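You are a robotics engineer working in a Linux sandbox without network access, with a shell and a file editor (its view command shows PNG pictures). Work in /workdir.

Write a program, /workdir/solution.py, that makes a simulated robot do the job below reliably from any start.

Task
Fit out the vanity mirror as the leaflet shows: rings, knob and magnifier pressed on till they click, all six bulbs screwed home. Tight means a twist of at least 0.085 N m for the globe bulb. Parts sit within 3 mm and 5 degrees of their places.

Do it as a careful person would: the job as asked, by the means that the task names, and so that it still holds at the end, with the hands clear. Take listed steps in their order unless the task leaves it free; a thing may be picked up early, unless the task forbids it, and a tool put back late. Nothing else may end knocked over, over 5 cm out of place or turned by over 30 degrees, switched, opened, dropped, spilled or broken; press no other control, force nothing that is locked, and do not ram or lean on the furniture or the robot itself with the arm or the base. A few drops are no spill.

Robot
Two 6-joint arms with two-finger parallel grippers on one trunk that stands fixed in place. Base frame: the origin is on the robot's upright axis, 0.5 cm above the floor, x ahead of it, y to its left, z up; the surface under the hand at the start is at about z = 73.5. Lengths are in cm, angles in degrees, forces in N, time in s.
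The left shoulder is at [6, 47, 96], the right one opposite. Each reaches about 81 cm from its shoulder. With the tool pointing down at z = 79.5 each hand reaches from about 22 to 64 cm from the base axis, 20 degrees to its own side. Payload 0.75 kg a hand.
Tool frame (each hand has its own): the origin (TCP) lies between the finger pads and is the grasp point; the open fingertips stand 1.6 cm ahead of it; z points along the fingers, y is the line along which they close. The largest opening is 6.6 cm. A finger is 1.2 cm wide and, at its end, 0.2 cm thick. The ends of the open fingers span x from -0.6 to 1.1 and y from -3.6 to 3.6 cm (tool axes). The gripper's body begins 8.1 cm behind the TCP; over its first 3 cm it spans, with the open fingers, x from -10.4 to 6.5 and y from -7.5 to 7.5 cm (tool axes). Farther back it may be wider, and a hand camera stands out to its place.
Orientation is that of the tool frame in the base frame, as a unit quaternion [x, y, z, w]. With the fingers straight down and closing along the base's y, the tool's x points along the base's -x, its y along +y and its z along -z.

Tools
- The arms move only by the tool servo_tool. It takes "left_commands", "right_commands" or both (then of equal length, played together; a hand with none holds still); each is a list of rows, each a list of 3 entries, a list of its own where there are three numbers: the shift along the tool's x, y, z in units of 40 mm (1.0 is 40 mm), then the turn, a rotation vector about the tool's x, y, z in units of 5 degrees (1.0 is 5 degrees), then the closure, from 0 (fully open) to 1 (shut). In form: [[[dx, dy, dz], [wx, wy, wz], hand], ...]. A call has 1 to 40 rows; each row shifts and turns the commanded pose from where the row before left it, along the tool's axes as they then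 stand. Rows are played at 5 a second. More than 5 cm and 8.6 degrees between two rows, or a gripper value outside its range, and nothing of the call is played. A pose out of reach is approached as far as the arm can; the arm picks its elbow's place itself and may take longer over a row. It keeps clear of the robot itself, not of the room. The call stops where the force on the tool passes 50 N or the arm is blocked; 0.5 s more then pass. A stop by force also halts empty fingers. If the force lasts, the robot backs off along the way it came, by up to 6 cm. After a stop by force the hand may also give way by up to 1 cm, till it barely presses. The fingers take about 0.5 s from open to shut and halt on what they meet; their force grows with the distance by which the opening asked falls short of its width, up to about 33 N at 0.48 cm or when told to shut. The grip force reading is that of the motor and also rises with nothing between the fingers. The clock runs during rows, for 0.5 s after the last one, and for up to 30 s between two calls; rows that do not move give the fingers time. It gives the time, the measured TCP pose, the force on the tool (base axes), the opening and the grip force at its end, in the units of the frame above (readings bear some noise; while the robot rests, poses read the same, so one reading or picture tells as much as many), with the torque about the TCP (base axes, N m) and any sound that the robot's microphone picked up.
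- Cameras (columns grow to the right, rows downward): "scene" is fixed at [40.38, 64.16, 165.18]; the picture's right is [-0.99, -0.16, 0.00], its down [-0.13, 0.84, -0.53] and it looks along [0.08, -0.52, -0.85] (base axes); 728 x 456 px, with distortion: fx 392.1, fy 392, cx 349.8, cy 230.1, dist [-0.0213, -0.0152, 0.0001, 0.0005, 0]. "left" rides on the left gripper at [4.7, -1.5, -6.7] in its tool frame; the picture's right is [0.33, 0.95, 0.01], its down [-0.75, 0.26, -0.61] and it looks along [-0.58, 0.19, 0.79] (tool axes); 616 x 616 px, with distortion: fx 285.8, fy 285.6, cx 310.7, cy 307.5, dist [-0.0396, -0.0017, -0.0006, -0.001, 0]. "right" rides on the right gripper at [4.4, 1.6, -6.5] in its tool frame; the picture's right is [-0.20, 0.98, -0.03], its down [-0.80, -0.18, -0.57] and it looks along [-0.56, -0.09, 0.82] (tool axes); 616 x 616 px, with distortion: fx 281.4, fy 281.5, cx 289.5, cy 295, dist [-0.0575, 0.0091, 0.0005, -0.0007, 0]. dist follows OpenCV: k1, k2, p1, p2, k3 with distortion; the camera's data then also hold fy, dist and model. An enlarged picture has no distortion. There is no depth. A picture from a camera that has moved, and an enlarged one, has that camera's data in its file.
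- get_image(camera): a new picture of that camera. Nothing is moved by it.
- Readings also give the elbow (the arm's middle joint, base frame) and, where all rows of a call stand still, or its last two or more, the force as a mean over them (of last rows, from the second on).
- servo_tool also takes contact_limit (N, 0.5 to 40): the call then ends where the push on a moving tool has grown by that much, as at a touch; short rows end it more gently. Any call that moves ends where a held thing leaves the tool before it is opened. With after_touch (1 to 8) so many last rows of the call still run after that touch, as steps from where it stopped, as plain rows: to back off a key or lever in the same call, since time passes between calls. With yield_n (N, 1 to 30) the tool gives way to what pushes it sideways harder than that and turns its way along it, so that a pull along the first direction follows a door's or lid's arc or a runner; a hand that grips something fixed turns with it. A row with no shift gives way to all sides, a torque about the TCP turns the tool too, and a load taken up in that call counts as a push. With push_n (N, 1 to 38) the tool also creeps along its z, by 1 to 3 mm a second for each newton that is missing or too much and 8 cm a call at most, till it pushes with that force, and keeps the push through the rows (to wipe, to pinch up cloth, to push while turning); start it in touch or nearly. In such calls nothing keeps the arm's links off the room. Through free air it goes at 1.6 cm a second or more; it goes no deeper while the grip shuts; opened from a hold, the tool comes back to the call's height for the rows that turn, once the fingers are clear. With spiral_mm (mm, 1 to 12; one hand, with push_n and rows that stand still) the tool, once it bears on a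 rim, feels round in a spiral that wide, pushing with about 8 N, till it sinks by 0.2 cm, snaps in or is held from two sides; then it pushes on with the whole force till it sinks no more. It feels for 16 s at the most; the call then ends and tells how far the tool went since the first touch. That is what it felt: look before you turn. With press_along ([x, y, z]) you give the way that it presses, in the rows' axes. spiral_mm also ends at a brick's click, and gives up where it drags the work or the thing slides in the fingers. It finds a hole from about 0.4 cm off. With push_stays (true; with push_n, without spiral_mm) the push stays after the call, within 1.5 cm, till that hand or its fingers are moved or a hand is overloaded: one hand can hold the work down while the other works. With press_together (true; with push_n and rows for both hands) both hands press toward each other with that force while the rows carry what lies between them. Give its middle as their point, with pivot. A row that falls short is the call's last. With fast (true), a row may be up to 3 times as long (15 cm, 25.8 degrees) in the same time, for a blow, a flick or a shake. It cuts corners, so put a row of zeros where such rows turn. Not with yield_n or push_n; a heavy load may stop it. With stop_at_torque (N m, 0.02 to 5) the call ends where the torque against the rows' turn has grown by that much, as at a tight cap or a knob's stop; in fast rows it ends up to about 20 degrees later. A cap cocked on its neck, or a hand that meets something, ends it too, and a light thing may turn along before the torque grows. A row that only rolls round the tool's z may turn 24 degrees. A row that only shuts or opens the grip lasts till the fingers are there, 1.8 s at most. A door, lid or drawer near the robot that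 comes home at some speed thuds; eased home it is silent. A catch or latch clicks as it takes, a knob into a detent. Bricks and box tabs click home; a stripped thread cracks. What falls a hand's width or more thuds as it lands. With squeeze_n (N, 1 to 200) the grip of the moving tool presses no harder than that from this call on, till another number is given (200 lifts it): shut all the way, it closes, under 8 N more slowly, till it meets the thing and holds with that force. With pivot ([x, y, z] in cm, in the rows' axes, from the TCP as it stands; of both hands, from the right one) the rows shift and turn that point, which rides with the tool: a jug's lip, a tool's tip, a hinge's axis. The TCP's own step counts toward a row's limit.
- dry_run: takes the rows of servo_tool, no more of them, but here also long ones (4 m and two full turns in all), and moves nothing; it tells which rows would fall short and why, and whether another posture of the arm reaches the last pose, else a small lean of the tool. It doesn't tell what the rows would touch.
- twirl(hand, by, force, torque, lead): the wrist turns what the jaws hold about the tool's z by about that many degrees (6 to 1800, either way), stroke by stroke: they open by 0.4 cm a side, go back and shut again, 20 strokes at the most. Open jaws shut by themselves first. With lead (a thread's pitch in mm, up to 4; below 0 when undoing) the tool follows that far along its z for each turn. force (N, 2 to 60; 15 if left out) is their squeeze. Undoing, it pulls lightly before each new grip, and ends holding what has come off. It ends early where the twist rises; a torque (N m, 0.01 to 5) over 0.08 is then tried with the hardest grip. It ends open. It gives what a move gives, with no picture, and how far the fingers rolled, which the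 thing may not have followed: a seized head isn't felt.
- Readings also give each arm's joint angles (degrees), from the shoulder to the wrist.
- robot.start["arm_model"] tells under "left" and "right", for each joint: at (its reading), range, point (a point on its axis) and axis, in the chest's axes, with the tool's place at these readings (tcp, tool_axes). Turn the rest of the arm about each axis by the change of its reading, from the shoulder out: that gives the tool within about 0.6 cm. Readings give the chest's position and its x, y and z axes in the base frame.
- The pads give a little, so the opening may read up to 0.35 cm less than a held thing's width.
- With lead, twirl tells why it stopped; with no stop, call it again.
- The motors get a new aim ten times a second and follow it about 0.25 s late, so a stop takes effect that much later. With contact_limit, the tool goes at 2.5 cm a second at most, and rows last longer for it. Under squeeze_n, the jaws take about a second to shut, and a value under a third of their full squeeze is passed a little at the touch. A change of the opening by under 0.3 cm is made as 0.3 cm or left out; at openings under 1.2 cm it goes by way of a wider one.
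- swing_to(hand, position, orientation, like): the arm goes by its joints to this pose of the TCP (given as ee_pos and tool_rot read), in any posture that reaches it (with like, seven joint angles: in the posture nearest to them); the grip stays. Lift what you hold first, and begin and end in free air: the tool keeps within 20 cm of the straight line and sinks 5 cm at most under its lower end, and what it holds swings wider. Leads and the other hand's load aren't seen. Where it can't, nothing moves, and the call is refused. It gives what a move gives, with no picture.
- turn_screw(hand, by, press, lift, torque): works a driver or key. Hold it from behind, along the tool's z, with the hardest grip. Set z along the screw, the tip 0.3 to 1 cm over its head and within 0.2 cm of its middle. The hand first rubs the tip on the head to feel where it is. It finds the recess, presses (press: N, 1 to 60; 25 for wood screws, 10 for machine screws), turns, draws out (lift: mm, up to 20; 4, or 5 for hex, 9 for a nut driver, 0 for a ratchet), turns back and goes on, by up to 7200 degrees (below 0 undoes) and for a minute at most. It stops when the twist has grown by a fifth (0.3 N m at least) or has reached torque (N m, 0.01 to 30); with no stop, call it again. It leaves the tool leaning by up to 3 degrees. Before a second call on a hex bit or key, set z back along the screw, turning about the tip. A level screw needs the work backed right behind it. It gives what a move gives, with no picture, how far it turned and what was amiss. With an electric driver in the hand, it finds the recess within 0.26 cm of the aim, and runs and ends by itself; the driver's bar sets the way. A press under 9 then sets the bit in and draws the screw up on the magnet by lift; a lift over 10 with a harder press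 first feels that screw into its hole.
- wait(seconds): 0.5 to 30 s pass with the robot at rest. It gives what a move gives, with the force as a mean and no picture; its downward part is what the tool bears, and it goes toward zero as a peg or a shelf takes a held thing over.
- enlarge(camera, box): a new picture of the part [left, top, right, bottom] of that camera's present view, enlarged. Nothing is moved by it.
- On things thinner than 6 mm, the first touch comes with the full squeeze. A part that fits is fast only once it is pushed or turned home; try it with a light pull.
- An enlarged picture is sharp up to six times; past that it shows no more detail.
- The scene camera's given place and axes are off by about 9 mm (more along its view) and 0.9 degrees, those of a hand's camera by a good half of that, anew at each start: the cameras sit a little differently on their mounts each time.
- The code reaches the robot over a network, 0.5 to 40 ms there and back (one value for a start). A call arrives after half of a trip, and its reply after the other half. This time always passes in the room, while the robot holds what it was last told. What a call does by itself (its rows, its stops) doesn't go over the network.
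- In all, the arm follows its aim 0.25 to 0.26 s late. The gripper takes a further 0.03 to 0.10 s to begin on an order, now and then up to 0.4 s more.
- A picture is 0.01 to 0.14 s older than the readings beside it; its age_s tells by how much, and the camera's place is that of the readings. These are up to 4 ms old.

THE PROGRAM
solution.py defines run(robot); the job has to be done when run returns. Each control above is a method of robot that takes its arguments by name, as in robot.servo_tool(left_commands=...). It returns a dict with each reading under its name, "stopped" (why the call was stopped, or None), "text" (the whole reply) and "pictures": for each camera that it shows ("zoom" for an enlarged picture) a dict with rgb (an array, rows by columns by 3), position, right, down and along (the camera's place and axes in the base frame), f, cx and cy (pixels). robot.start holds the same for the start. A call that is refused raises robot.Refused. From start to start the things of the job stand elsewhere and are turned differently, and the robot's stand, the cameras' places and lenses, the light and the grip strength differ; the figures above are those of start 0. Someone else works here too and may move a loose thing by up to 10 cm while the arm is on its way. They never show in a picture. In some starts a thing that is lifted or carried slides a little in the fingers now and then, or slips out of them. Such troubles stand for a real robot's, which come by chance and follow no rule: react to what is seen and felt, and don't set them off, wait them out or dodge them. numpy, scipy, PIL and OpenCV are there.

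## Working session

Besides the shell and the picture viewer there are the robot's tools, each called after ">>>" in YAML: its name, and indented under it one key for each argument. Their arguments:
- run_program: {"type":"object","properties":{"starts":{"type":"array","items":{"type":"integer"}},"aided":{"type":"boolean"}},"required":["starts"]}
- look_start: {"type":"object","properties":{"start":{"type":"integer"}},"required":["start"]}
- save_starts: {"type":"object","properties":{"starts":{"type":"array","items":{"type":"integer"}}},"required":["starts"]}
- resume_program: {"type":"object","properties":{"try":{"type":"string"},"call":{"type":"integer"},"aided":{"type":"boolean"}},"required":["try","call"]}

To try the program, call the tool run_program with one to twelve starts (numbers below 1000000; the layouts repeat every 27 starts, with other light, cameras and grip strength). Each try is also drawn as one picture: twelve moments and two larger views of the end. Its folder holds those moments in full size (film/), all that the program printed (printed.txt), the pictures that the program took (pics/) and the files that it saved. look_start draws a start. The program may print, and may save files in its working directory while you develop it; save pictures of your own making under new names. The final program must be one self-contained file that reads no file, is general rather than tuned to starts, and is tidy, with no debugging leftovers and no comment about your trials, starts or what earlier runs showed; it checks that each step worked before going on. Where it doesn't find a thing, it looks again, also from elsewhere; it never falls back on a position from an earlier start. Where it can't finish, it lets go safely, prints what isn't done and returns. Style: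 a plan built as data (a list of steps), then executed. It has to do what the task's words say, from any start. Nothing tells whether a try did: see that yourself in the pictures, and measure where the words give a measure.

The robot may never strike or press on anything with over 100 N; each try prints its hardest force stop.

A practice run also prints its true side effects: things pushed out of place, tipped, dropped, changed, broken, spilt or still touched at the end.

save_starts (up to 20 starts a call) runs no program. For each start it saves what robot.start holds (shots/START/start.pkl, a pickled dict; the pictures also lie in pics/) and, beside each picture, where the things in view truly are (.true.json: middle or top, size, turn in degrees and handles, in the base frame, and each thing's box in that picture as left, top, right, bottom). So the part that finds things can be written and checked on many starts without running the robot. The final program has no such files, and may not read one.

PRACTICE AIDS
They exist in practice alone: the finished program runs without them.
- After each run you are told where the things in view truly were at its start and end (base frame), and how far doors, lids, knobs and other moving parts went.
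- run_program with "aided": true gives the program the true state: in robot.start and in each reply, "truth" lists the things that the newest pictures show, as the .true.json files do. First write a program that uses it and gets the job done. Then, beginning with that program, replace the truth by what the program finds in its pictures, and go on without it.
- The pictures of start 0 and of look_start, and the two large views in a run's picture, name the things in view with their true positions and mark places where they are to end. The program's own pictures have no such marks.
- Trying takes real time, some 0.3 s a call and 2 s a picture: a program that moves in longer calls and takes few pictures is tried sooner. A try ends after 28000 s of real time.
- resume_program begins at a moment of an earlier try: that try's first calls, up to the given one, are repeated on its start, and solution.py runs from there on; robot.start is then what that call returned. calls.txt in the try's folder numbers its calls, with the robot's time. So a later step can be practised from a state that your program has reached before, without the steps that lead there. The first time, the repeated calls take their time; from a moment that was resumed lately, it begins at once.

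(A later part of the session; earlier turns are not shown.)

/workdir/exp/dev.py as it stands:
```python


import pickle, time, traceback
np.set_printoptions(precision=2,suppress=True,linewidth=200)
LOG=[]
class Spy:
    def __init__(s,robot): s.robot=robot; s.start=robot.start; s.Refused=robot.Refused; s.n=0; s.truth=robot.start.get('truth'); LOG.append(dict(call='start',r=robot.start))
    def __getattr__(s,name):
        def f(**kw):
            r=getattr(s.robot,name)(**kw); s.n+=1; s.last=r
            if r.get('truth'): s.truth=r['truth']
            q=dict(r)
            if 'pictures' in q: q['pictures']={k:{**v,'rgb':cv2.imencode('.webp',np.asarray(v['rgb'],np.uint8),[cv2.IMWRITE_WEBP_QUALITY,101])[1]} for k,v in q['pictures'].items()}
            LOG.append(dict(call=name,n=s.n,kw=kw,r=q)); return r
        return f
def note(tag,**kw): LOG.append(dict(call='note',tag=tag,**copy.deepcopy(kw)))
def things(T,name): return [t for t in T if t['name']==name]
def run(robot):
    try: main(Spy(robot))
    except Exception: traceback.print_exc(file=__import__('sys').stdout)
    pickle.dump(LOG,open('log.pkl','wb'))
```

```bash
cd /workdir && ls && cat build.sh && wc -l src/*.py exp/*.py && cat src/a_base.py
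```

```text
__pycache__
build.sh
exp
pics
runs
shots
solution.py
src
start0
tmp
#!/bin/bash
# build.sh        -> final solution.py ; build.sh e5 -> dev experiment
cd /workdir
if [ -z "$1" ]; then cat src/*.py > solution.py; else cat src/*.py exp/dev.py exp/help.py exp/$1.py > solution.py; fi
python -m py_compile solution.py && wc -l solution.py
  172 src/a_base.py
  220 src/b_vision.py
  140 src/c_shapes.py
   84 src/d_calibration.py
  193 src/e_arm.py
  206 src/f_search.py
  300 src/g_bench.py
   21 exp/dev.py
   24 exp/e1.py
   43 exp/e10.py
   13 exp/e11.py
    3 exp/e12.py
   32 exp/e2.py
   21 exp/e3.py
   18 exp/e4.py
   19 exp/e5.py
   13 exp/e6.py
   26 exp/e7.py
   23 exp/e8.py
   16 exp/e9.py
    1 exp/help.py
   78 exp/lib0.py
   41 exp/vis0.py
 1707 total
"""Fits out the vanity mirror: knob and magnifier, six trim rings, six bulbs.

Lengths are in cm, angles in degrees, forces in N. The hand cameras follow the mirror's edges to learn how
far each arm truly is from its readings, and every part is measured in the fingers before it is put on.
"""
import copy
import math
from dataclasses import dataclass

import cv2
import numpy as np
from scipy.spatial.transform import Rotation

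# ---------------------------------------------------------------- geometry

SIDE = {"left": -1.0, "right": 1.0}
UPPER_ARM, ELBOW_OFFSET, FOREARM, HAND = 30.585, 11.227, 30.0, 19.97
TOOL_AXES = np.array([[0.0, 0.0, 1.0], [0.0, 1.0, 0.0], [-1.0, 0.0, 0.0]])
X, Y, Z = np.eye(3)


class Trouble(Exception):
    """A step did not work as planned."""


def norm(v):
    return float(np.linalg.norm(v))


def unit(v):
    return np.asarray(v, float) / max(norm(v), 1e-9)


def units(vectors):
    return vectors / (np.linalg.norm(vectors, axis=-1, keepdims=True) + 1e-9)


def flat(v):
    return np.array([v[0], v[1], 0.0])


def heading(v):
    return math.degrees(math.atan2(v[1], v[0]))


def wrap(angle):
    return (angle + 180.0) % 360.0 - 180.0


def ramp(values, low, high):
    return np.clip((values - low) / (high - low), 0.0, 1.0)


def combinations(*ranges):
    return [values.ravel().astype(float) for values in np.meshgrid(*ranges, indexing="ij")]


def angle_between(a, b):
    return math.degrees(math.acos(np.clip(unit(a) @ unit(b), -1.0, 1.0)))


def turn(vector):
    """Rotation matrix of a rotation vector in degrees."""
    return cv2.Rodrigues(np.radians(np.asarray(vector, float)))[0]


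def spin(axis, angles):
    """Rotation matrices about one axis, for an angle or an array of them."""
    cross, angles = np.cross(np.eye(3), axis), np.radians(angles)[..., None, None]
    return np.eye(3) + np.sin(angles) * cross + (1.0 - np.cos(angles)) * (cross @ cross)


def turn_of(matrix):
    return Rotation.from_matrix(matrix).as_rotvec(degrees=True)


def turn_between(a, b):
    return turn(unit(np.cross(a, b)) * angle_between(a, b))


@dataclass
class Pose:
    """A rotation and a position, or equally shaped arrays of them."""
    R: np.ndarray
    p: np.ndarray

    def __matmul__(self, other):
        return Pose(self.R @ other.R, (self.R @ other.p[..., None])[..., 0] + self.p)

    def __call__(self, points):
        points = np.asarray(points, float)
        return points @ self.R.swapaxes(-1, -2) + (self.p if points.ndim == 1 else self.p[..., None, :])

    def __getitem__(self, index):
        return Pose(self.R[index], self.p[index])

    def inverse(self):
        return Pose(self.R.T, -self.R.T @ self.p)

    def shifted(self, by):
        return Pose(self.R, self.p + by)

    def nudged(self, step):
        """Shifted by step[:3] and turned about its own origin by step[3:]."""
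        return Pose(turn(step[3:]) @ self.R, self.p + step[:3])

    def step_to(self, other):
        return np.r_[other.p - self.p, turn_of(other.R @ self.R.T)]


def upright(position, yaw=0.0):
    rotation = spin(Z, yaw)
    return Pose(rotation, position + np.zeros(rotation.shape[:-1]))


def shoulder(hand):
    return np.array([6.0, -47.0 * SIDE[hand], 96.0])


def links(hand, q):
    """Tool pose, and a point on and the direction of each joint's axis."""
    s, root = SIDE[hand], shoulder(hand)
    waist = turn(Z * s * q[0])
    elbow = root + waist @ turn(Y * (q[1] + ELBOW_OFFSET)) @ (Z * UPPER_ARM)
    forearm = waist @ turn(Y * (q[1] + q[2] - 90.0))
    wrist = elbow + forearm[:, 0] * FOREARM
    rolled = forearm @ turn(X * s * q[3])
    flange = rolled @ turn(Y * q[4]) @ turn(X * s * q[5])
    points = np.array([root, root, elbow, wrist, wrist, wrist])
    axes = np.array([s * Z, waist[:, 1], waist[:, 1], s * forearm[:, 0], rolled[:, 1], s * flange[:, 0]])
    return Pose(flange @ TOOL_AXES, wrist + flange[:, 0] * HAND), points, axes


def forward(hand, q):
    return links(hand, q)[0]


def jacobian(hand, q):
    """Tool shift and turn for one degree of each joint."""
    tool, points, axes = links(hand, q)
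    return np.c_[np.radians(np.cross(axes, tool.p - points)), axes].T


def inverse(hand, tool):
    """Joint angles of tool poses, with the wrist bent the positive way; NaN where out of reach."""
    s = SIDE[hand]
    wrist = tool.p - tool.R[..., 2] * HAND - shoulder(hand)
    span = np.linalg.norm(wrist, axis=-1)
    span = np.where((span > 12.0) & (span < UPPER_ARM + FOREARM - 0.02), span, np.nan)
    waist, rise = np.arctan2(wrist[..., 1], wrist[..., 0]), np.arcsin(wrist[..., 2] / span)
    upper = np.arccos((UPPER_ARM ** 2 + span ** 2 - FOREARM ** 2) / (2 * UPPER_ARM * span))
    fore = np.arccos((FOREARM ** 2 + span ** 2 - UPPER_ARM ** 2) / (2 * FOREARM * span))
    lift, pitch = np.pi / 2 - rise - upper - np.radians(ELBOW_OFFSET), fore - rise
    rest = spin(Y, -np.degrees(pitch)) @ spin(Z, -np.degrees(waist)) @ tool.R @ TOOL_AXES.T
    bend = np.arccos(np.clip(rest[..., 0, 0], -1.0, 1.0))
    roll, twist = np.arctan2(rest[..., 1, 0], -rest[..., 2, 0]), np.arctan2(rest[..., 0, 1], rest[..., 0, 2])
    return np.degrees(np.stack([s * waist, lift, pitch + np.pi / 2 - lift, s * roll, bend, s * twist], -1))


def leaning(position, toward, lean, roll=0.0):
    """A tool pose that points down and by `lean` toward the heading `toward`. With no roll about its z
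    the fingers close level and the camera is on the under side."""
    rotation = spin(Z, toward) @ spin(Y, 90.0 - lean) @ TOOL_AXES @ spin(Z, roll)
    return Pose(rotation, position + np.zeros(rotation.shape[:-1]))


def outward(hand, position):
    return heading(np.asarray(position) - shoulder(hand))


def radius(hand, position):
    return norm(flat(np.asarray(position) - shoulder(hand)))
```

```bash
cd /workdir && cat src/b_vision.py src/c_shapes.py
```

```text
# ---------------------------------------------------------------- pictures and edge fitting

GREY = np.array([0.33, 0.34, 0.33])
RED, GREEN, BLUE = np.eye(3)
ANY_CHANGE = np.zeros(3)


class View:
    """A picture with its lens and the pose of its camera."""

    def __init__(self, picture, pose=None):
        self.pose = pose
        self.image = cv2.GaussianBlur(np.asarray(picture["rgb"], np.float32), (0, 0), 0.7)
        self.size = np.array(self.image.shape[1::-1])
        self.focal = np.array([picture["f"], picture.get("fy", picture["f"])], float)
        self.centre = np.array([picture["cx"], picture["cy"]], float)
        self.dist = np.array(picture.get("dist", np.zeros(5)), float)
        self.covered = np.zeros(self.image.shape[:2], np.uint8)

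    def depth(self, points):
        return (np.asarray(points) - self.pose.p) @ self.pose.R[:, 2]

    def project(self, points):
        local = (np.asarray(points, float) - self.pose.p) @ self.pose.R
        xy = local[..., :2] / np.maximum(local[..., 2:], 1e-2)
        x, y = xy[..., 0], xy[..., 1]
        r2 = np.minimum(x * x + y * y, 3.5)
        k1, k2, p1, p2, k3 = self.dist
        radial = 1.0 + r2 * (k1 + r2 * (k2 + r2 * k3))
        cx, cy = np.clip(x, -2.0, 2.0), np.clip(y, -2.0, 2.0)
        bent = np.stack([x * radial + 2 * p1 * cx * cy + p2 * (r2 + 2 * cx * cx),
                         y * radial + 2 * p2 * cx * cy + p1 * (r2 + 2 * cy * cy)], -1)
        return np.clip(bent * self.focal + self.centre, -2e4, 2e4)

    def pixels_per_cm(self, point):
        return self.focal[0] / max(self.depth(point), 1.0)

    def sample(self, uv, image=None):
        uv = np.asarray(uv, np.float32)
        image = self.image if image is None else image
        count = uv.size // 2
        grid = np.zeros((count // 1000 + 1, 1000, 2), np.float32)
        grid.reshape(-1, 2)[:count] = uv.reshape(-1, 2)
        values = cv2.remap(image, grid, None, cv2.INTER_LINEAR, borderMode=cv2.BORDER_REPLICATE)
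        return values.reshape(-1, *image.shape[2:])[:count].reshape(uv.shape[:-1] + image.shape[2:])

    def shows(self, uv):
        """Which pixels lie in the picture and are not marked as covered."""
        inside = np.all((uv > 4.0) & (uv < self.size - 5.0), axis=-1)
        return inside & (self.sample(uv, self.covered) == 0)

    def cover(self, points, margin=3):
        """Marks the convex body around these points as hiding what lies behind it."""
        points = np.asarray(points)
        points = points[self.depth(points) > 0.3]
        if len(points) >= 3:
            hull = cv2.convexHull(np.round(self.project(points)).astype(np.int32))
            cv2.fillConvexPoly(self.covered, hull, 255)
            cv2.polylines(self.covered, [hull], True, 255, 2 * margin + 1)


@dataclass
class Contour:
    """Points of a body's edge with their normals in the picture. Along the normal the mix of colours
    `channel` rises; with ANY_CHANGE the colour only has to differ."""
    points: np.ndarray
    normals: np.ndarray
    channel: np.ndarray
    weight: float = 1.0

    def only(self, chosen):
        return Contour(self.points[chosen], self.normals[chosen], self.channel, self.weight)


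def circle(radius, height, count=48):
    angles = np.linspace(0.0, 2.0 * np.pi, count, endpoint=False)
    return np.c_[radius * np.cos(angles), radius * np.sin(angles), np.full(count, height)]


def lathe(*profile, count=48):
    return np.concatenate([circle(radius, height, count) for radius, height in profile])


def segment(start, end, count):
    return np.asarray(start) + np.linspace(0.0, 1.0, count)[:, None] * (np.asarray(end) - start)


def outline(view, pose, points, channel, weight=1.0):
    """The contour around the convex hull of these points, as the view sees it."""
    world = pose(points)
    uv = view.project(world)
    if view.depth(world).min() < 1.0 or np.any(uv.max(0) < 0) or np.any(uv.min(0) > view.size):
        return []
    hull = cv2.convexHull(uv.astype(np.float32), returnPoints=False)[:, 0]
    after = np.roll(hull, -1)
    sides = uv[after] - uv[hull]
    lengths = np.linalg.norm(sides, axis=1) + 1e-9
    ends = np.cumsum(lengths)
    count = int(np.clip(ends[-1] / 4.0, 16, 72))
    along = (np.arange(count) + 0.5) * ends[-1] / count
    k = np.searchsorted(ends, along)
    share = ((ends[k] - along) / lengths[k])[:, None]
    chosen = points[hull[k]] * share + points[after[k]] * (1.0 - share)
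    normals = np.c_[sides[k, 1], -sides[k, 0]] / lengths[k, None]
    normals *= np.sign(np.sum(normals * (uv[hull[k]] - uv.mean(0))))
    return [Contour(chosen, normals, channel, weight)]


def curve(view, pose, points, outward, channel, weight=1.0):
    """The contour along a row of points, its normals on the side of `outward`."""
    world = pose(points)
    uv = view.project(world)
    tangent = np.gradient(uv, axis=0)
    normals = np.c_[tangent[:, 1], -tangent[:, 0]]
    normals /= np.linalg.norm(normals, axis=1, keepdims=True) + 1e-9
    beside = view.project(pose(points + 0.05 * np.asarray(outward))) - uv
    normals *= np.sign(np.sum(normals * beside, axis=1))[:, None]
    ahead = view.depth(world) > 1.0
    return [Contour(points[ahead], normals[ahead], channel, weight)]


def rim(view, pose, radius, height, channel, weight=1.0, facing=-1.0):
    """The contour of a circle about the body's axis; only where it is turned to the eye by over `facing`."""
    points = circle(radius, height, 40)
    points = np.r_[points[-1:], points, points[:1]]
    eye = unit(flat(pose.inverse()(view.pose.p)))
    return [c.only(c.points @ eye >= facing * radius) for c in curve(view, pose, points, points * [1, 1, 0], channel, weight)]


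def gather(view, pose, contours):
    """Joins contours into arrays, leaving out the points that the view does not show."""
    contours = contours or [Contour(np.zeros((0, 3)), np.zeros((0, 2)), GREY)]
    counts = [len(c.points) for c in contours]
    columns = [np.concatenate([c.points for c in contours]), np.concatenate([c.normals for c in contours])]
    columns += [np.repeat([getattr(c, name) for c in contours], counts, axis=0) for name in ("channel", "weight")]
    shown = view.shows(view.project(pose(columns[0])))
    return [column[shown] for column in columns]


def rise_of(steps, channel):
    """How much each step of colour counts as the edge that its channel asks for."""
    return np.where(channel.any(-1), np.sum(steps * channel, -1), 0.58 * np.linalg.norm(steps, axis=-1))


def find_edges(view, uv, normals, channel, reach):
    """For each point, how far along its normal the best edge lies, and whether there is one."""
    offsets = np.arange(-reach - 1.0, reach + 1.01, 0.5)
    colours = view.sample(uv[:, None] + offsets[:, None] * normals[:, None])
    rise = rise_of(colours[:, 2:] - colours[:, :-2], channel[:, None])
    offsets = offsets[1:-1]
    peak = (rise[:, 1:-1] >= rise[:, :-2]) & (rise[:, 1:-1] >= rise[:, 2:])
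    merit = np.sqrt(np.maximum(rise[:, 1:-1], 0.0)) * peak * np.exp(-0.5 * (offsets[1:-1] / reach) ** 2)
    k, rows = merit.argmax(1) + 1, np.arange(len(uv))
    before, top, after = rise[rows, k - 1], rise[rows, k], rise[rows, k + 1]
    fine = np.clip((before - after) / np.minimum(before - 2.0 * top + after, -1e-6), -1.0, 1.0)
    return offsets[k] + 0.25 * fine, (top > 2.5) & peak[rows, k - 1]


def contrast(view, shape, pose, shifts, gap=2.0):
    """How well the shape's contours match the picture, for each of many small shifts of its pose."""
    points, normals, channel, weight = gather(view, pose, shape(view, pose))
    if len(points) < 8:
        return np.zeros(len(shifts))
    keep = np.linspace(0, len(points) - 1, min(len(points), 160)).astype(int)
    uv = view.project(pose(points[keep])[None] + shifts[:, None])
    step = view.sample(uv + gap * normals[keep]) - view.sample(uv - gap * normals[keep])
    rise = rise_of(step, channel[keep]) * np.where(channel[keep].any(-1), 1.0, 0.5)
    return (np.tanh(rise / 25.0) * view.shows(uv)) @ weight[keep] / weight[keep].sum()


def best_shift(view, shape, pose, axes, span, gap=2.0, depths=(0.0,)):
    """The pose, shifted along two axes by up to `span` and along the view by one of `depths`, where the
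    contours match best."""
    scale = view.pixels_per_cm(pose.p)
    marks = np.linspace(-span, span, 2 * int(np.clip(span * scale / gap, 1, 16)) + 1)
    shifts = np.stack(np.meshgrid(marks, marks), -1).reshape(-1, 2) @ np.asarray(axes)
    shifts = np.concatenate([shifts + depth * unit(pose.p - view.pose.p) for depth in depths])
    gap = max(gap, (marks[1] - marks[0]) * scale)
    return pose.shifted(shifts[contrast(view, shape, pose, shifts, gap).argmax()])


@dataclass
class Fit:
    pose: Pose
    covariance: np.ndarray
    support: float
    matches: int


def fit_pose(view, shape, prior, covariance, reaches=(6, 4, 3, 2), start=None):
    """The pose near `prior` at which the contours of shape(view, pose) lie on the picture's edges."""
    stiffness = np.linalg.inv(covariance)
    step = np.zeros(6) if start is None else prior.step_to(start)
    for reach in reaches:
        pose = prior.nudged(step)
        points, normals, channel, weight = gather(view, pose, shape(view, pose))
        if len(points) < 8:
            return Fit(prior, covariance, 0.0, 0)
        uv = view.project(pose(points))
        offsets, found = find_edges(view, uv, normals, channel, reach)
        edges = uv + offsets[:, None] * normals

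        def misses(trial):
            return np.sum((view.project(prior.nudged(trial)(points)) - edges) * normals, axis=1)

        slopes = np.array([misses(step + 1e-3 * e) - misses(step) for e in np.eye(6)]).T * 1e3
        for scale in (0.5 * reach, 0.35 * reach, 0.25 * reach):
            miss = misses(step)
            trust = found * weight / 0.8 ** 2 / (1.0 + (miss / scale) ** 2) ** 2
            information = slopes.T @ (slopes * trust[:, None]) + stiffness
            step = step - np.linalg.solve(information, slopes.T @ (trust * miss) + stiffness @ step)
    on_edge = found & (np.abs(misses(step)) < 0.5 * reaches[-1])
    support = float(on_edge @ weight / weight.sum())
    return Fit(prior.nudged(step), np.linalg.inv(information), support, int(on_edge.sum()))


def spread(*deviations):
    return np.diag(np.square(np.concatenate([np.atleast_1d(d) for d in deviations]).astype(float)))


# ---------------------------------------------------------------- shapes

FULL_OPENING, TIP_AHEAD = 6.6, 1.6

# The mirror's frame lies in the middle of its top face; the pegs are on the side of negative y.
PLATE_HALF, PLATE_HEIGHT, PLATE_ROUNDING = (15.0, 13.5), 2.6, 0.4
GLASS_X, GLASS_Y = 8.3, (-6.4, 12.2)
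SOCKETS = [np.array([x, y, 0.0]) for x in (-11.6, 11.6) for y in (-8.0, 0.5, 9.0)]
SOCKET_RADIUS, SOCKET_HEIGHT = 1.0, 1.6
THICK_PEG, THIN_PEG, PEG_HEIGHT = np.array([-3.5, -10.0, 0.0]), np.array([4.0, -10.0, 0.0]), 1.0
SOCKET_BODY = lathe((SOCKET_RADIUS, 0.0), (SOCKET_RADIUS, SOCKET_HEIGHT))
PLATE_TOP = np.transpose(combinations((-PLATE_HALF[0], PLATE_HALF[0]), (-PLATE_HALF[1], PLATE_HALF[1]), (0.0,)))


def finger_corners(sign, opening):
    """The two corners of a fingertip, and the way their edges run for each cm toward the wrist."""
    face = sign * opening / 2.0
    near, far = np.array([0.945, face + sign * 0.02, TIP_AHEAD]), np.array([-0.095, face, TIP_AHEAD])
    return near, far, np.array([0.192, sign * 0.46, -1.0]), np.array([-0.341, sign * 0.09, -1.0])


def open_fingers(view, tool):
    contours = []
    for sign in (-1.0, 1.0):
        near, far, near_edge, far_edge = finger_corners(sign, FULL_OPENING)
        inside = np.array([0.0, sign * 3.9, 0.5])
        for points in (segment(near + 0.35 * near_edge, near + 2.6 * near_edge, 14),
                       segment(far + 0.35 * far_edge, far + 3.1 * far_edge, 14),
                       segment(0.65 * near + 0.35 * far, 0.12 * near + 0.88 * far, 6)):
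            contours += curve(view, tool, points, points - inside, GREY)
    return contours


def cover_fingers(view, tool, opening):
    for sign in (-1.0, 1.0):
        near, far, near_edge, far_edge = finger_corners(sign, opening)
        back = np.linspace(0.0, 9.0, 10)[:, None]
        view.cover(tool(np.r_[near + back * near_edge, far + back * far_edge]))
        knuckle = [[x, near[1] + sign * y, z] for x, y, z in
                   ((1.8, 0.3, -2.0), (1.9, 2.6, -2.0), (1.0, 4.2, -2.2), (2.4, 0.3, -6.0), (2.4, 4.0, -6.0),
                    (-2.5, 4.5, -6.0), (-2.5, 0.8, -6.0))]
        view.cover(tool(knuckle))


def plate_contours(view, pose):
    """The plate's rounded rim and the edges of its glass."""
    eye = pose.inverse()(view.pose.p)
    contours = []
    for axis, other in ((0, 1), (1, 0)):
        for sign in (-1.0, 1.0):
            outward, along = sign * np.eye(3)[axis], np.eye(3)[other]
            facing = eye @ outward > PLATE_HALF[axis]
            height = 0.6 - PLATE_HEIGHT if facing else -PLATE_ROUNDING
            core = outward * (PLATE_HALF[axis] - PLATE_ROUNDING) + Z * height
            grazing = unit(np.cross(along, eye - core))
            grazing *= np.sign(grazing @ outward)
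            reach = along * (PLATE_HALF[other] - 1.0)
            points = segment(core - reach, core + reach, 36) + PLATE_ROUNDING * grazing
            contours += curve(view, pose, points, grazing, -RED, 0.2 if facing else 0.7)
    corners = np.array([[x, y, 0.0] for x, y in ((-GLASS_X, GLASS_Y[0]), (GLASS_X, GLASS_Y[0]),
                                                 (GLASS_X, GLASS_Y[1]), (-GLASS_X, GLASS_Y[1]))])
    for start, end in zip(corners, np.roll(corners, -1, axis=0)):
        points = segment(start, end, 26)[1:-1]
        contours += curve(view, pose, points, np.cross(unit(end - start), Z), ANY_CHANGE, 0.5)
    return contours


# The frame of a ring, the knob or the magnifier lies in the middle of its under side.
RING_BODY = lathe((1.9, 0.0), (1.9, 1.0), (1.6, 1.3))
KNOB_BODY = lathe((1.3, 0.0), (1.3, 1.65), (1.15, 1.8))
MAGNIFIER_BODY = lathe((2.7, 0.0), (2.7, 1.38), (2.58, 1.5))


def ring_contours(view, pose):
    return (outline(view, pose, lathe((1.9, 1.0), (1.6, 1.3)), ANY_CHANGE) + rim(view, pose, 1.03, 1.3, ANY_CHANGE)
            + rim(view, pose, 1.6, 1.3, ANY_CHANGE, 0.5, facing=0.0))


def knob_contours(view, pose):
    return outline(view, pose, KNOB_BODY, GREEN) + rim(view, pose, 1.15, 1.8, ANY_CHANGE, 0.2, facing=0.3)


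def magnifier_contours(view, pose):
    return outline(view, pose, MAGNIFIER_BODY, GREEN) + rim(view, pose, 2.46, 1.5, ANY_CHANGE, 0.5)


# A bulb's frame lies in the middle of its globe, with the thread along negative z.
GLOBE_RADIUS, BULB_TIP = 1.99, np.array([0.0, 0.0, -4.5])
NECK, THREAD = lathe((1.12, -1.65), (0.85, -2.6)), lathe((0.67, -2.6), (0.67, -4.1), (0.3, -4.5))
GLOBE = lathe(*((GLOBE_RADIUS * math.cos(a), GLOBE_RADIUS * math.sin(a)) for a in np.linspace(-1.3, 1.3, 7)), count=24)


def globe_contours(view, pose, channel=ANY_CHANGE):
    eye = pose.inverse()(view.pose.p)
    share = min(GLOBE_RADIUS / norm(eye), 0.9)
    points = GLOBE_RADIUS * circle(math.sqrt(1.0 - share ** 2), share, 48) @ turn_between(Z, eye).T
    points = np.r_[points[-1:], points, points[:1]]
    return [c.only(c.points[:, 2] > -1.45) for c in curve(view, pose, points, points, channel)]


def base_contours(view, pose):
    """The outlines of a bulb's neck and thread, where the globe doesn't hide them."""
    eye = pose.inverse()(view.pose.p)

    def beside_globe(points):
        rays = points - eye
        return np.linalg.norm(np.cross(rays, eye), axis=1) > (GLOBE_RADIUS + 0.1) * np.linalg.norm(rays, axis=1)

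    contours = [c.only(beside_globe(c.points) & (c.points[:, 2] < -1.7))
                for c in outline(view, pose, NECK, ANY_CHANGE)]
    return contours + [c.only(beside_globe(c.points) & (c.points[:, 2] < -3.0))
                       for c in outline(view, pose, THREAD, ANY_CHANGE, 0.3)]


def bulb_contours(view, pose):
    return globe_contours(view, pose) + base_contours(view, pose)


def finger_points(opening):
    """Points on the fingers' outside."""
    return np.array([[x, sign * (opening / 2.0 + y), TIP_AHEAD - back]
                     for back in (0.0, 0.8, 1.7, 2.8, 4.2, 5.8, 7.5) for sign in (-1.0, 1.0)
                     for x in (max(-0.1 - 0.34 * back, -2.5), 0.95 + 0.19 * back)
                     for y in (0.0, min(0.2 + 0.46 * back, 3.6))])


def box_points(*spans):
    """Points on the outside of a box, about 2.5 cm apart."""
    points = np.transpose(combinations(*(np.linspace(low, high, round((high - low) / 2.5) + 1) for low, high in spans)))
    return points[np.any((points == points.min(0)) | (points == points.max(0)), axis=1)]


# The gripper's rail, its bracket, its linkage, the camera and the wrist.
GRIPPER_BODY = np.concatenate([box_points((-2.8, 2.8), (-7.8, 7.8), (-9.5, -6.8)),
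                               box_points((-10.7, -5.0), (-3.4, 3.4), (-12.5, -7.8)),
                               box_points((4.5, 6.8), (-6.0, 6.0), (-11.0, -7.8)),
                               box_points((3.6, 5.8), (-2.6, 2.6), (-7.8, -6.0)),
                               np.transpose(combinations((-3.8, 0.0, 3.8), (-3.8, 0.0, 3.8), (-15.0, -19.0, -23.5)))])
```

```bash
cd /workdir && cat src/d_calibration.py src/e_arm.py
```

```text
# ---------------------------------------------------------------- calibration

class Calibration:
    """A Kalman filter over the mirror's place and over what each arm's readings miss: the joints' zero
    points, their sag, and how the tool and the shoulder sit."""

    ARM_SPREAD = [2.0] * 6 + [0.3] * 4 + [0.1] * 3 + [0.4] * 3 + [0.4] * 3 + [0.3] * 3
    SLOTS = {"left": slice(0, 22), "right": slice(22, 44), "mirror": slice(44, 48)}
    VIEW_NOISE = spread([0.025] * 3, [0.07] * 3)

    def __init__(self):
        self.state = np.zeros(48)
        self.covariance = spread(self.ARM_SPREAD, self.ARM_SPREAD, np.ones(4))

    def joint_errors(self, hand, q, state):
        values = state[self.SLOTS[hand]]
        angles = np.radians([q[..., 1] + ELBOW_OFFSET, q[..., 1] + q[..., 2] - 90.0, q[..., 3], q[..., 4]])
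        (sin_lift, sin_pitch, sin_roll, sin_bend), (_, cos_pitch, cos_roll, cos_bend) = np.sin(angles), np.cos(angles)
        elbow_load = cos_pitch + 0.4 * (cos_pitch * cos_bend - sin_pitch * sin_bend * cos_roll)
        loads = [0.6 * (sin_lift + elbow_load), elbow_load, cos_pitch * sin_roll * sin_bend,
                 cos_pitch * cos_bend * cos_roll - sin_pitch * sin_bend]
        return values[:6] + (np.stack(loads, -1) * values[6:10]) @ np.eye(6)[1:5]

    def mountings(self, hand, state):
        """How the tool sits on the wrist, and the arm on the trunk."""
        values = state[self.SLOTS[hand]]
        root, tilt = shoulder(hand), turn(values[19:22])
        return Pose(turn(values[13:16]), values[10:13]), Pose(tilt, root + values[16:19] - tilt @ root)

    def tool(self, hand, q, state=None):
        """Where the tool truly is at these joint readings."""
        state = self.state if state is None else state
        tool, base = self.mountings(hand, state)
        return base @ forward(hand, q + self.joint_errors(hand, q, state)) @ tool

    def joints(self, hand, pose):
        """The joint readings at which the tool truly has this pose; NaN if out of reach."""
        tool, base = self.mountings(hand, self.state)
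        q = inverse(hand, base.inverse() @ pose @ tool.inverse())
        return q - self.joint_errors(hand, q, self.state)

    def mirror(self, state=None):
        values = (self.state if state is None else state)[self.SLOTS["mirror"]]
        return upright(values[:3], values[3])

    def place_mirror(self, pose, deviations):
        slots = self.SLOTS["mirror"]
        self.state[slots] = np.r_[pose.p, heading(pose.R[:, 0])]
        self.covariance[slots, :] = self.covariance[:, slots] = 0.0
        self.covariance[slots, slots] = spread(deviations)

    def loosen_mirror(self, shift, yaw):
        slots = self.SLOTS["mirror"]
        self.covariance[slots, slots] += spread(shift, shift, 0.0, yaw)

    def slopes(self, hand, q):
        """How the mirror, as seen from the tool, moves with each value of the state."""
        tool, mirror = self.tool(hand, q), self.mirror()
        return np.array([mirror.step_to(tool @ self.tool(hand, q, nudged).inverse() @ self.mirror(nudged))
                         for nudged in self.state + 1e-3 * np.eye(48)]).T * 1e3

    def expectation(self, hand, q):
        """The covariance of the mirror's pose in a picture taken at these readings."""
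        slopes = self.slopes(hand, q)
        return slopes @ self.covariance @ slopes.T + self.view_noise(hand, q)

    def view_noise(self, hand, q):
        lever = np.eye(6)
        lever[:3, 3:] = np.radians(np.cross(np.eye(3), self.mirror().p - self.tool(hand, q).p)).T
        return lever @ self.VIEW_NOISE @ lever.T

    def learn(self, hand, q, fit):
        """Takes in a fit of the mirror to a picture whose camera was placed by the present state."""
        seen = self.tool(hand, q).inverse() @ fit.pose
        noise, before = 4.0 * fit.covariance + self.view_noise(hand, q), self.state.copy()
        for _ in range(2):
            slopes = self.slopes(hand, q)
            miss = self.mirror().step_to(self.tool(hand, q) @ seen) + slopes @ (self.state - before)
            gain = np.linalg.solve(slopes @ self.covariance @ slopes.T + noise, slopes @ self.covariance).T
            self.state = before + gain @ miss
        self.covariance = self.covariance - gain @ slopes @ self.covariance
        self.covariance = 0.5 * (self.covariance + self.covariance.T)


# ---------------------------------------------------------------- arms

LOWEST = np.array([-170.0, -100.0, 21.0, -160.0, 10.0, -171.0])
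HIGHEST = np.array([170.0, 69.5, 150.0, 160.0, 121.0, 171.0])
EASY_MARGINS = np.array([10.0, 3.0, 12.0, 30.0, 25.0, 12.0])
FOLDED, HOME, STRETCHED = np.array([[0.0, -15.0, 120.0, 0.0, 77.0, 0.0], [0.0, 2.0, 103.0, 0.0, 75.0, 0.0],
                                    [0.0, 35.0, 54.0, 0.0, 91.0, 0.0]])
WAIST, TWIST = np.eye(6)[[0, 5]]


def refined(hand, q, tool, turn_spread):
    """Joint readings made finer by a reading of the tool's pose."""
    weights = 1.0 / np.square([0.01] * 3 + [turn_spread] * 3)
    slopes, stiffness = jacobian(hand, q), np.eye(6) / 0.04 ** 2
    pull = slopes.T * weights
    return q + np.linalg.solve(pull @ slopes + stiffness, pull @ forward(hand, q).step_to(tool))


def camera_pose(picture):
    left, _, right = np.linalg.svd(np.array([picture["right"], picture["down"], picture["along"]], float).T)
    return Pose(left @ right, np.array(picture["position"], float))


class Arm:
    """One arm, led along paths of joint angles. A soft joint trails its command by its friction, so each
    joint's command leads it by as much as it was last found to need in that direction."""

    STIFFNESS = np.array([4.0, 4.5, 4.0, 2.0, 2.5, 0.3])
    USUAL_LEADS = np.array([[0.15, -0.2, 0.0, 0.2, 0.2, 0.1], [-0.15, -2.2, -0.65, -0.2, -0.35, -0.1]])
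    NEGLIGIBLE = np.array([0.015, 0.015, 0.025, 0.05, 0.05, 0.1])

    def __init__(self, robot, hand, calibration):
        self.robot, self.hand, self.calibration = robot, hand, calibration
        self.closure, self.clicks, self.palette = 0.0, 0, None
        self.read(robot.start)
        self.q = np.delete(robot.start["arm_model"][hand]["at"], 2).astype(float)
        self.command, self.way, self.leads = self.q.copy(), -np.ones(6), self.USUAL_LEADS.copy()
        self.given_mount = forward(hand, self.q).inverse() @ camera_pose(robot.start["pictures"][hand])
        self.mount = self.given_mount

    def read(self, reply):
        def reading(name):
            return np.array(reply[f"{self.hand}_{name}"], float)

        tool = Pose(Rotation.from_quat(reading("tool_rot")).as_matrix(), reading("ee_pos"))
        self.q = refined(self.hand, np.delete(reading("joint angles"), 2), tool, 0.05)
        self.force = reading("mean force" if f"{self.hand}_mean force" in reply else "wrist_force")
        self.torque, self.opening = reading("torque"), float(reading("grip_width"))
        self.stopped = reply.get("stopped")
        self.clicks += any(sound in str(reply.get("heard")) for sound in ("snap", "click"))

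    @property
    def pose(self):
        return self.calibration.tool(self.hand, self.q)

    def strain(self, poses):
        """How near its limits the arm is at each of these true tool poses; infinite beyond them."""
        q = self.calibration.joints(self.hand, poses)
        room = np.minimum(q - LOWEST, HIGHEST - q)
        cost = 3.0 * np.sum(ramp(room, EASY_MARGINS, 0.0) ** 2, axis=-1) + (q[..., 3] / 110.0) ** 2
        return np.where(np.all(room >= 0.0, axis=-1), cost, np.inf)

    def joints(self, pose):
        """The joint readings for a true tool pose."""
        q = self.calibration.joints(self.hand, pose)
        if not np.all((q > LOWEST - 4.0) & (q < HIGHEST + 4.0)):
            raise Trouble(f"the {self.hand} arm cannot reach that far")
        return q

    def jump(self, goal):
        """Swings to these joint readings by the robot's own means, which also makes its command known."""
        tool = forward(self.hand, goal)
        self.read(self.robot.swing_to(hand=self.hand, position=list(tool.p), like=list(np.insert(goal, 2, 0.0)),
                                      orientation=list(Rotation.from_matrix(tool.R).as_quat())))
        self.command = np.array(goal, float)

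    def send(self, commands, **options):
        """Plays commanded joint angles, one row for each; a step too long for a row is split."""
        rows, ends, before = [], [], self.command
        for command in commands:
            step = forward(self.hand, before).step_to(forward(self.hand, command))
            pieces = int(max(norm(step[:3]) / 4.5, norm(step[3:]) / 7.8)) + 1
            for end in segment(before, command, pieces + 1)[1:]:
                shift = forward(self.hand, before).inverse() @ forward(self.hand, end)
                rows.append([list(shift.p / 4.0), list(turn_of(shift.R) / 5.0), self.closure])
                ends.append(end)
                before = end
        for first in range(0, len(rows), 40):
            self.read(self.robot.servo_tool(**{f"{self.hand}_commands": rows[first:first + 40]}, **options))
            self.command = ends[first:first + 40][-1]
            if self.stopped:
                self.command = self.q.copy()
                return False
        return True

    def lead(self):
        return np.where(self.way > 0.0, self.leads[0], self.leads[1])

    def follow(self, path, free=True, **options):
        """Moves through these joint readings and tells whether it got through unstopped. In free air it
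        learns the leads."""
        start, reached, command, commands = self.q, self.q, self.command, []
        for q in path:
            moving = (np.abs(q - reached) > self.NEGLIGIBLE) | (self.way * (q - reached) > 0.0) & (reached != start)
            self.way = np.where(moving, np.sign(q - reached), self.way)
            reached = np.where(moving, q, reached)
            command = np.where(moving, reached + self.lead(), command)
            commands.append(command)
        if not self.send(commands, **options):
            return False
        if free:
            slid = self.way * (self.q - start) > 0.3
            self.leads += slid * (self.command - self.q - self.lead()) * np.where(self.way == [[1.0], [-1.0]], 0.6, 0.2)
        return True

    def move(self, path):
        """Follows a path through free air."""
        if not self.follow(path):
            raise Trouble(f"the {self.hand} arm was stopped: {self.stopped}")

    def arc(self, start, goal):
        """The joint readings along the even way between two postures."""
        length = norm(forward(self.hand, goal).p - forward(self.hand, start).p)
        return list(segment(start, goal, int(max(length / 3.2, np.abs(goal - start).max() / 6.0)) + 2)[1:])

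    def swing(self, goal):
        self.move(self.arc(self.q, goal) + [goal])

    def line(self, goal, pace):
        """The joint readings along the straight way to a pose, easing out at the end."""
        start = self.pose
        step = start.step_to(goal)
        count = int(max(norm(step[:3]) / pace, norm(step[3:]) / 5.0)) + 1
        shares = np.r_[np.arange(1, count) / count, 1.0 - 0.5 / count, 1.0 - 0.2 / count, 1.0, 1.0]
        return [self.joints(start.nudged(share * step)) for share in shares]

    def glide(self, goal, pace=1.5):
        self.move(self.line(goal, pace))

    def raised(self, pose, by):
        """The pose lifted by as much of this as the arm can."""
        lifts = np.linspace(0.0, by, 12)
        return pose.shifted(Z * max([0.0] + [h for h in lifts if np.isfinite(self.strain(pose.shifted(Z * h)))]))

    def rise(self, by):
        self.glide(self.raised(self.pose, by), 2.0)

    def grip(self, opening, squeeze=200):
        self.closure = float(np.clip(1.0 - opening / FULL_OPENING, 0.0, 1.0))
        self.send([self.command] * (3 if squeeze == 200 else 6), squeeze_n=squeeze)

    def look(self, box=None):
        """A picture from the hand's camera, or an enlarged part of it."""
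        if box is None:
            picture = self.robot.get_image(camera=self.hand)["pictures"][self.hand]
        else:
            picture = self.robot.enlarge(camera=self.hand, box=box)["pictures"]["zoom"]
        self.q = refined(self.hand, self.q, camera_pose(picture) @ self.given_mount.inverse(), 0.02)
        view = HandView(picture, self)
        view.place()
        return view

    def look_closely(self, view, point, radius):
        """An enlarged picture of what lies around this point of the view."""
        half = np.clip(radius * view.pixels_per_cm(point), 55.0, 250.0)
        middle = np.clip(view.project(point), half, view.size - half)
        return self.look([int(edge) for edge in np.r_[middle - half, middle + half]])

    def find_mount(self, views):
        """Learns from the open fingers' outline how the camera truly sits on the hand."""
        view, tool = copy.copy(views[0]), upright(np.zeros(3))
        view.image = np.max([other.image for other in views], axis=0)
        view.pose, view.covered = self.given_mount, np.zeros_like(view.covered)
        start = best_shift(view, open_fingers, tool, view.pose.R.T[:2], 1.3, 3.0, np.arange(-1.8, 1.9, 0.3))
        fit = fit_pose(view, open_fingers, tool, spread([0.6] * 3, [0.3] * 3), (12, 8, 5, 3, 2), start)
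        self.mount = fit.pose.inverse() @ self.given_mount
        return fit.support


class HandView(View):
    """A picture from a hand's camera, which can be placed anew when more is known of the arm."""

    def __init__(self, picture, arm):
        super().__init__(picture)
        self.arm, self.q, self.opening = arm, arm.q, arm.opening

    def place(self):
        tool = self.arm.calibration.tool(self.arm.hand, self.q)
        self.pose = tool @ self.arm.mount
        self.covered[:] = 0
        cover_fingers(self, tool, self.opening)
```

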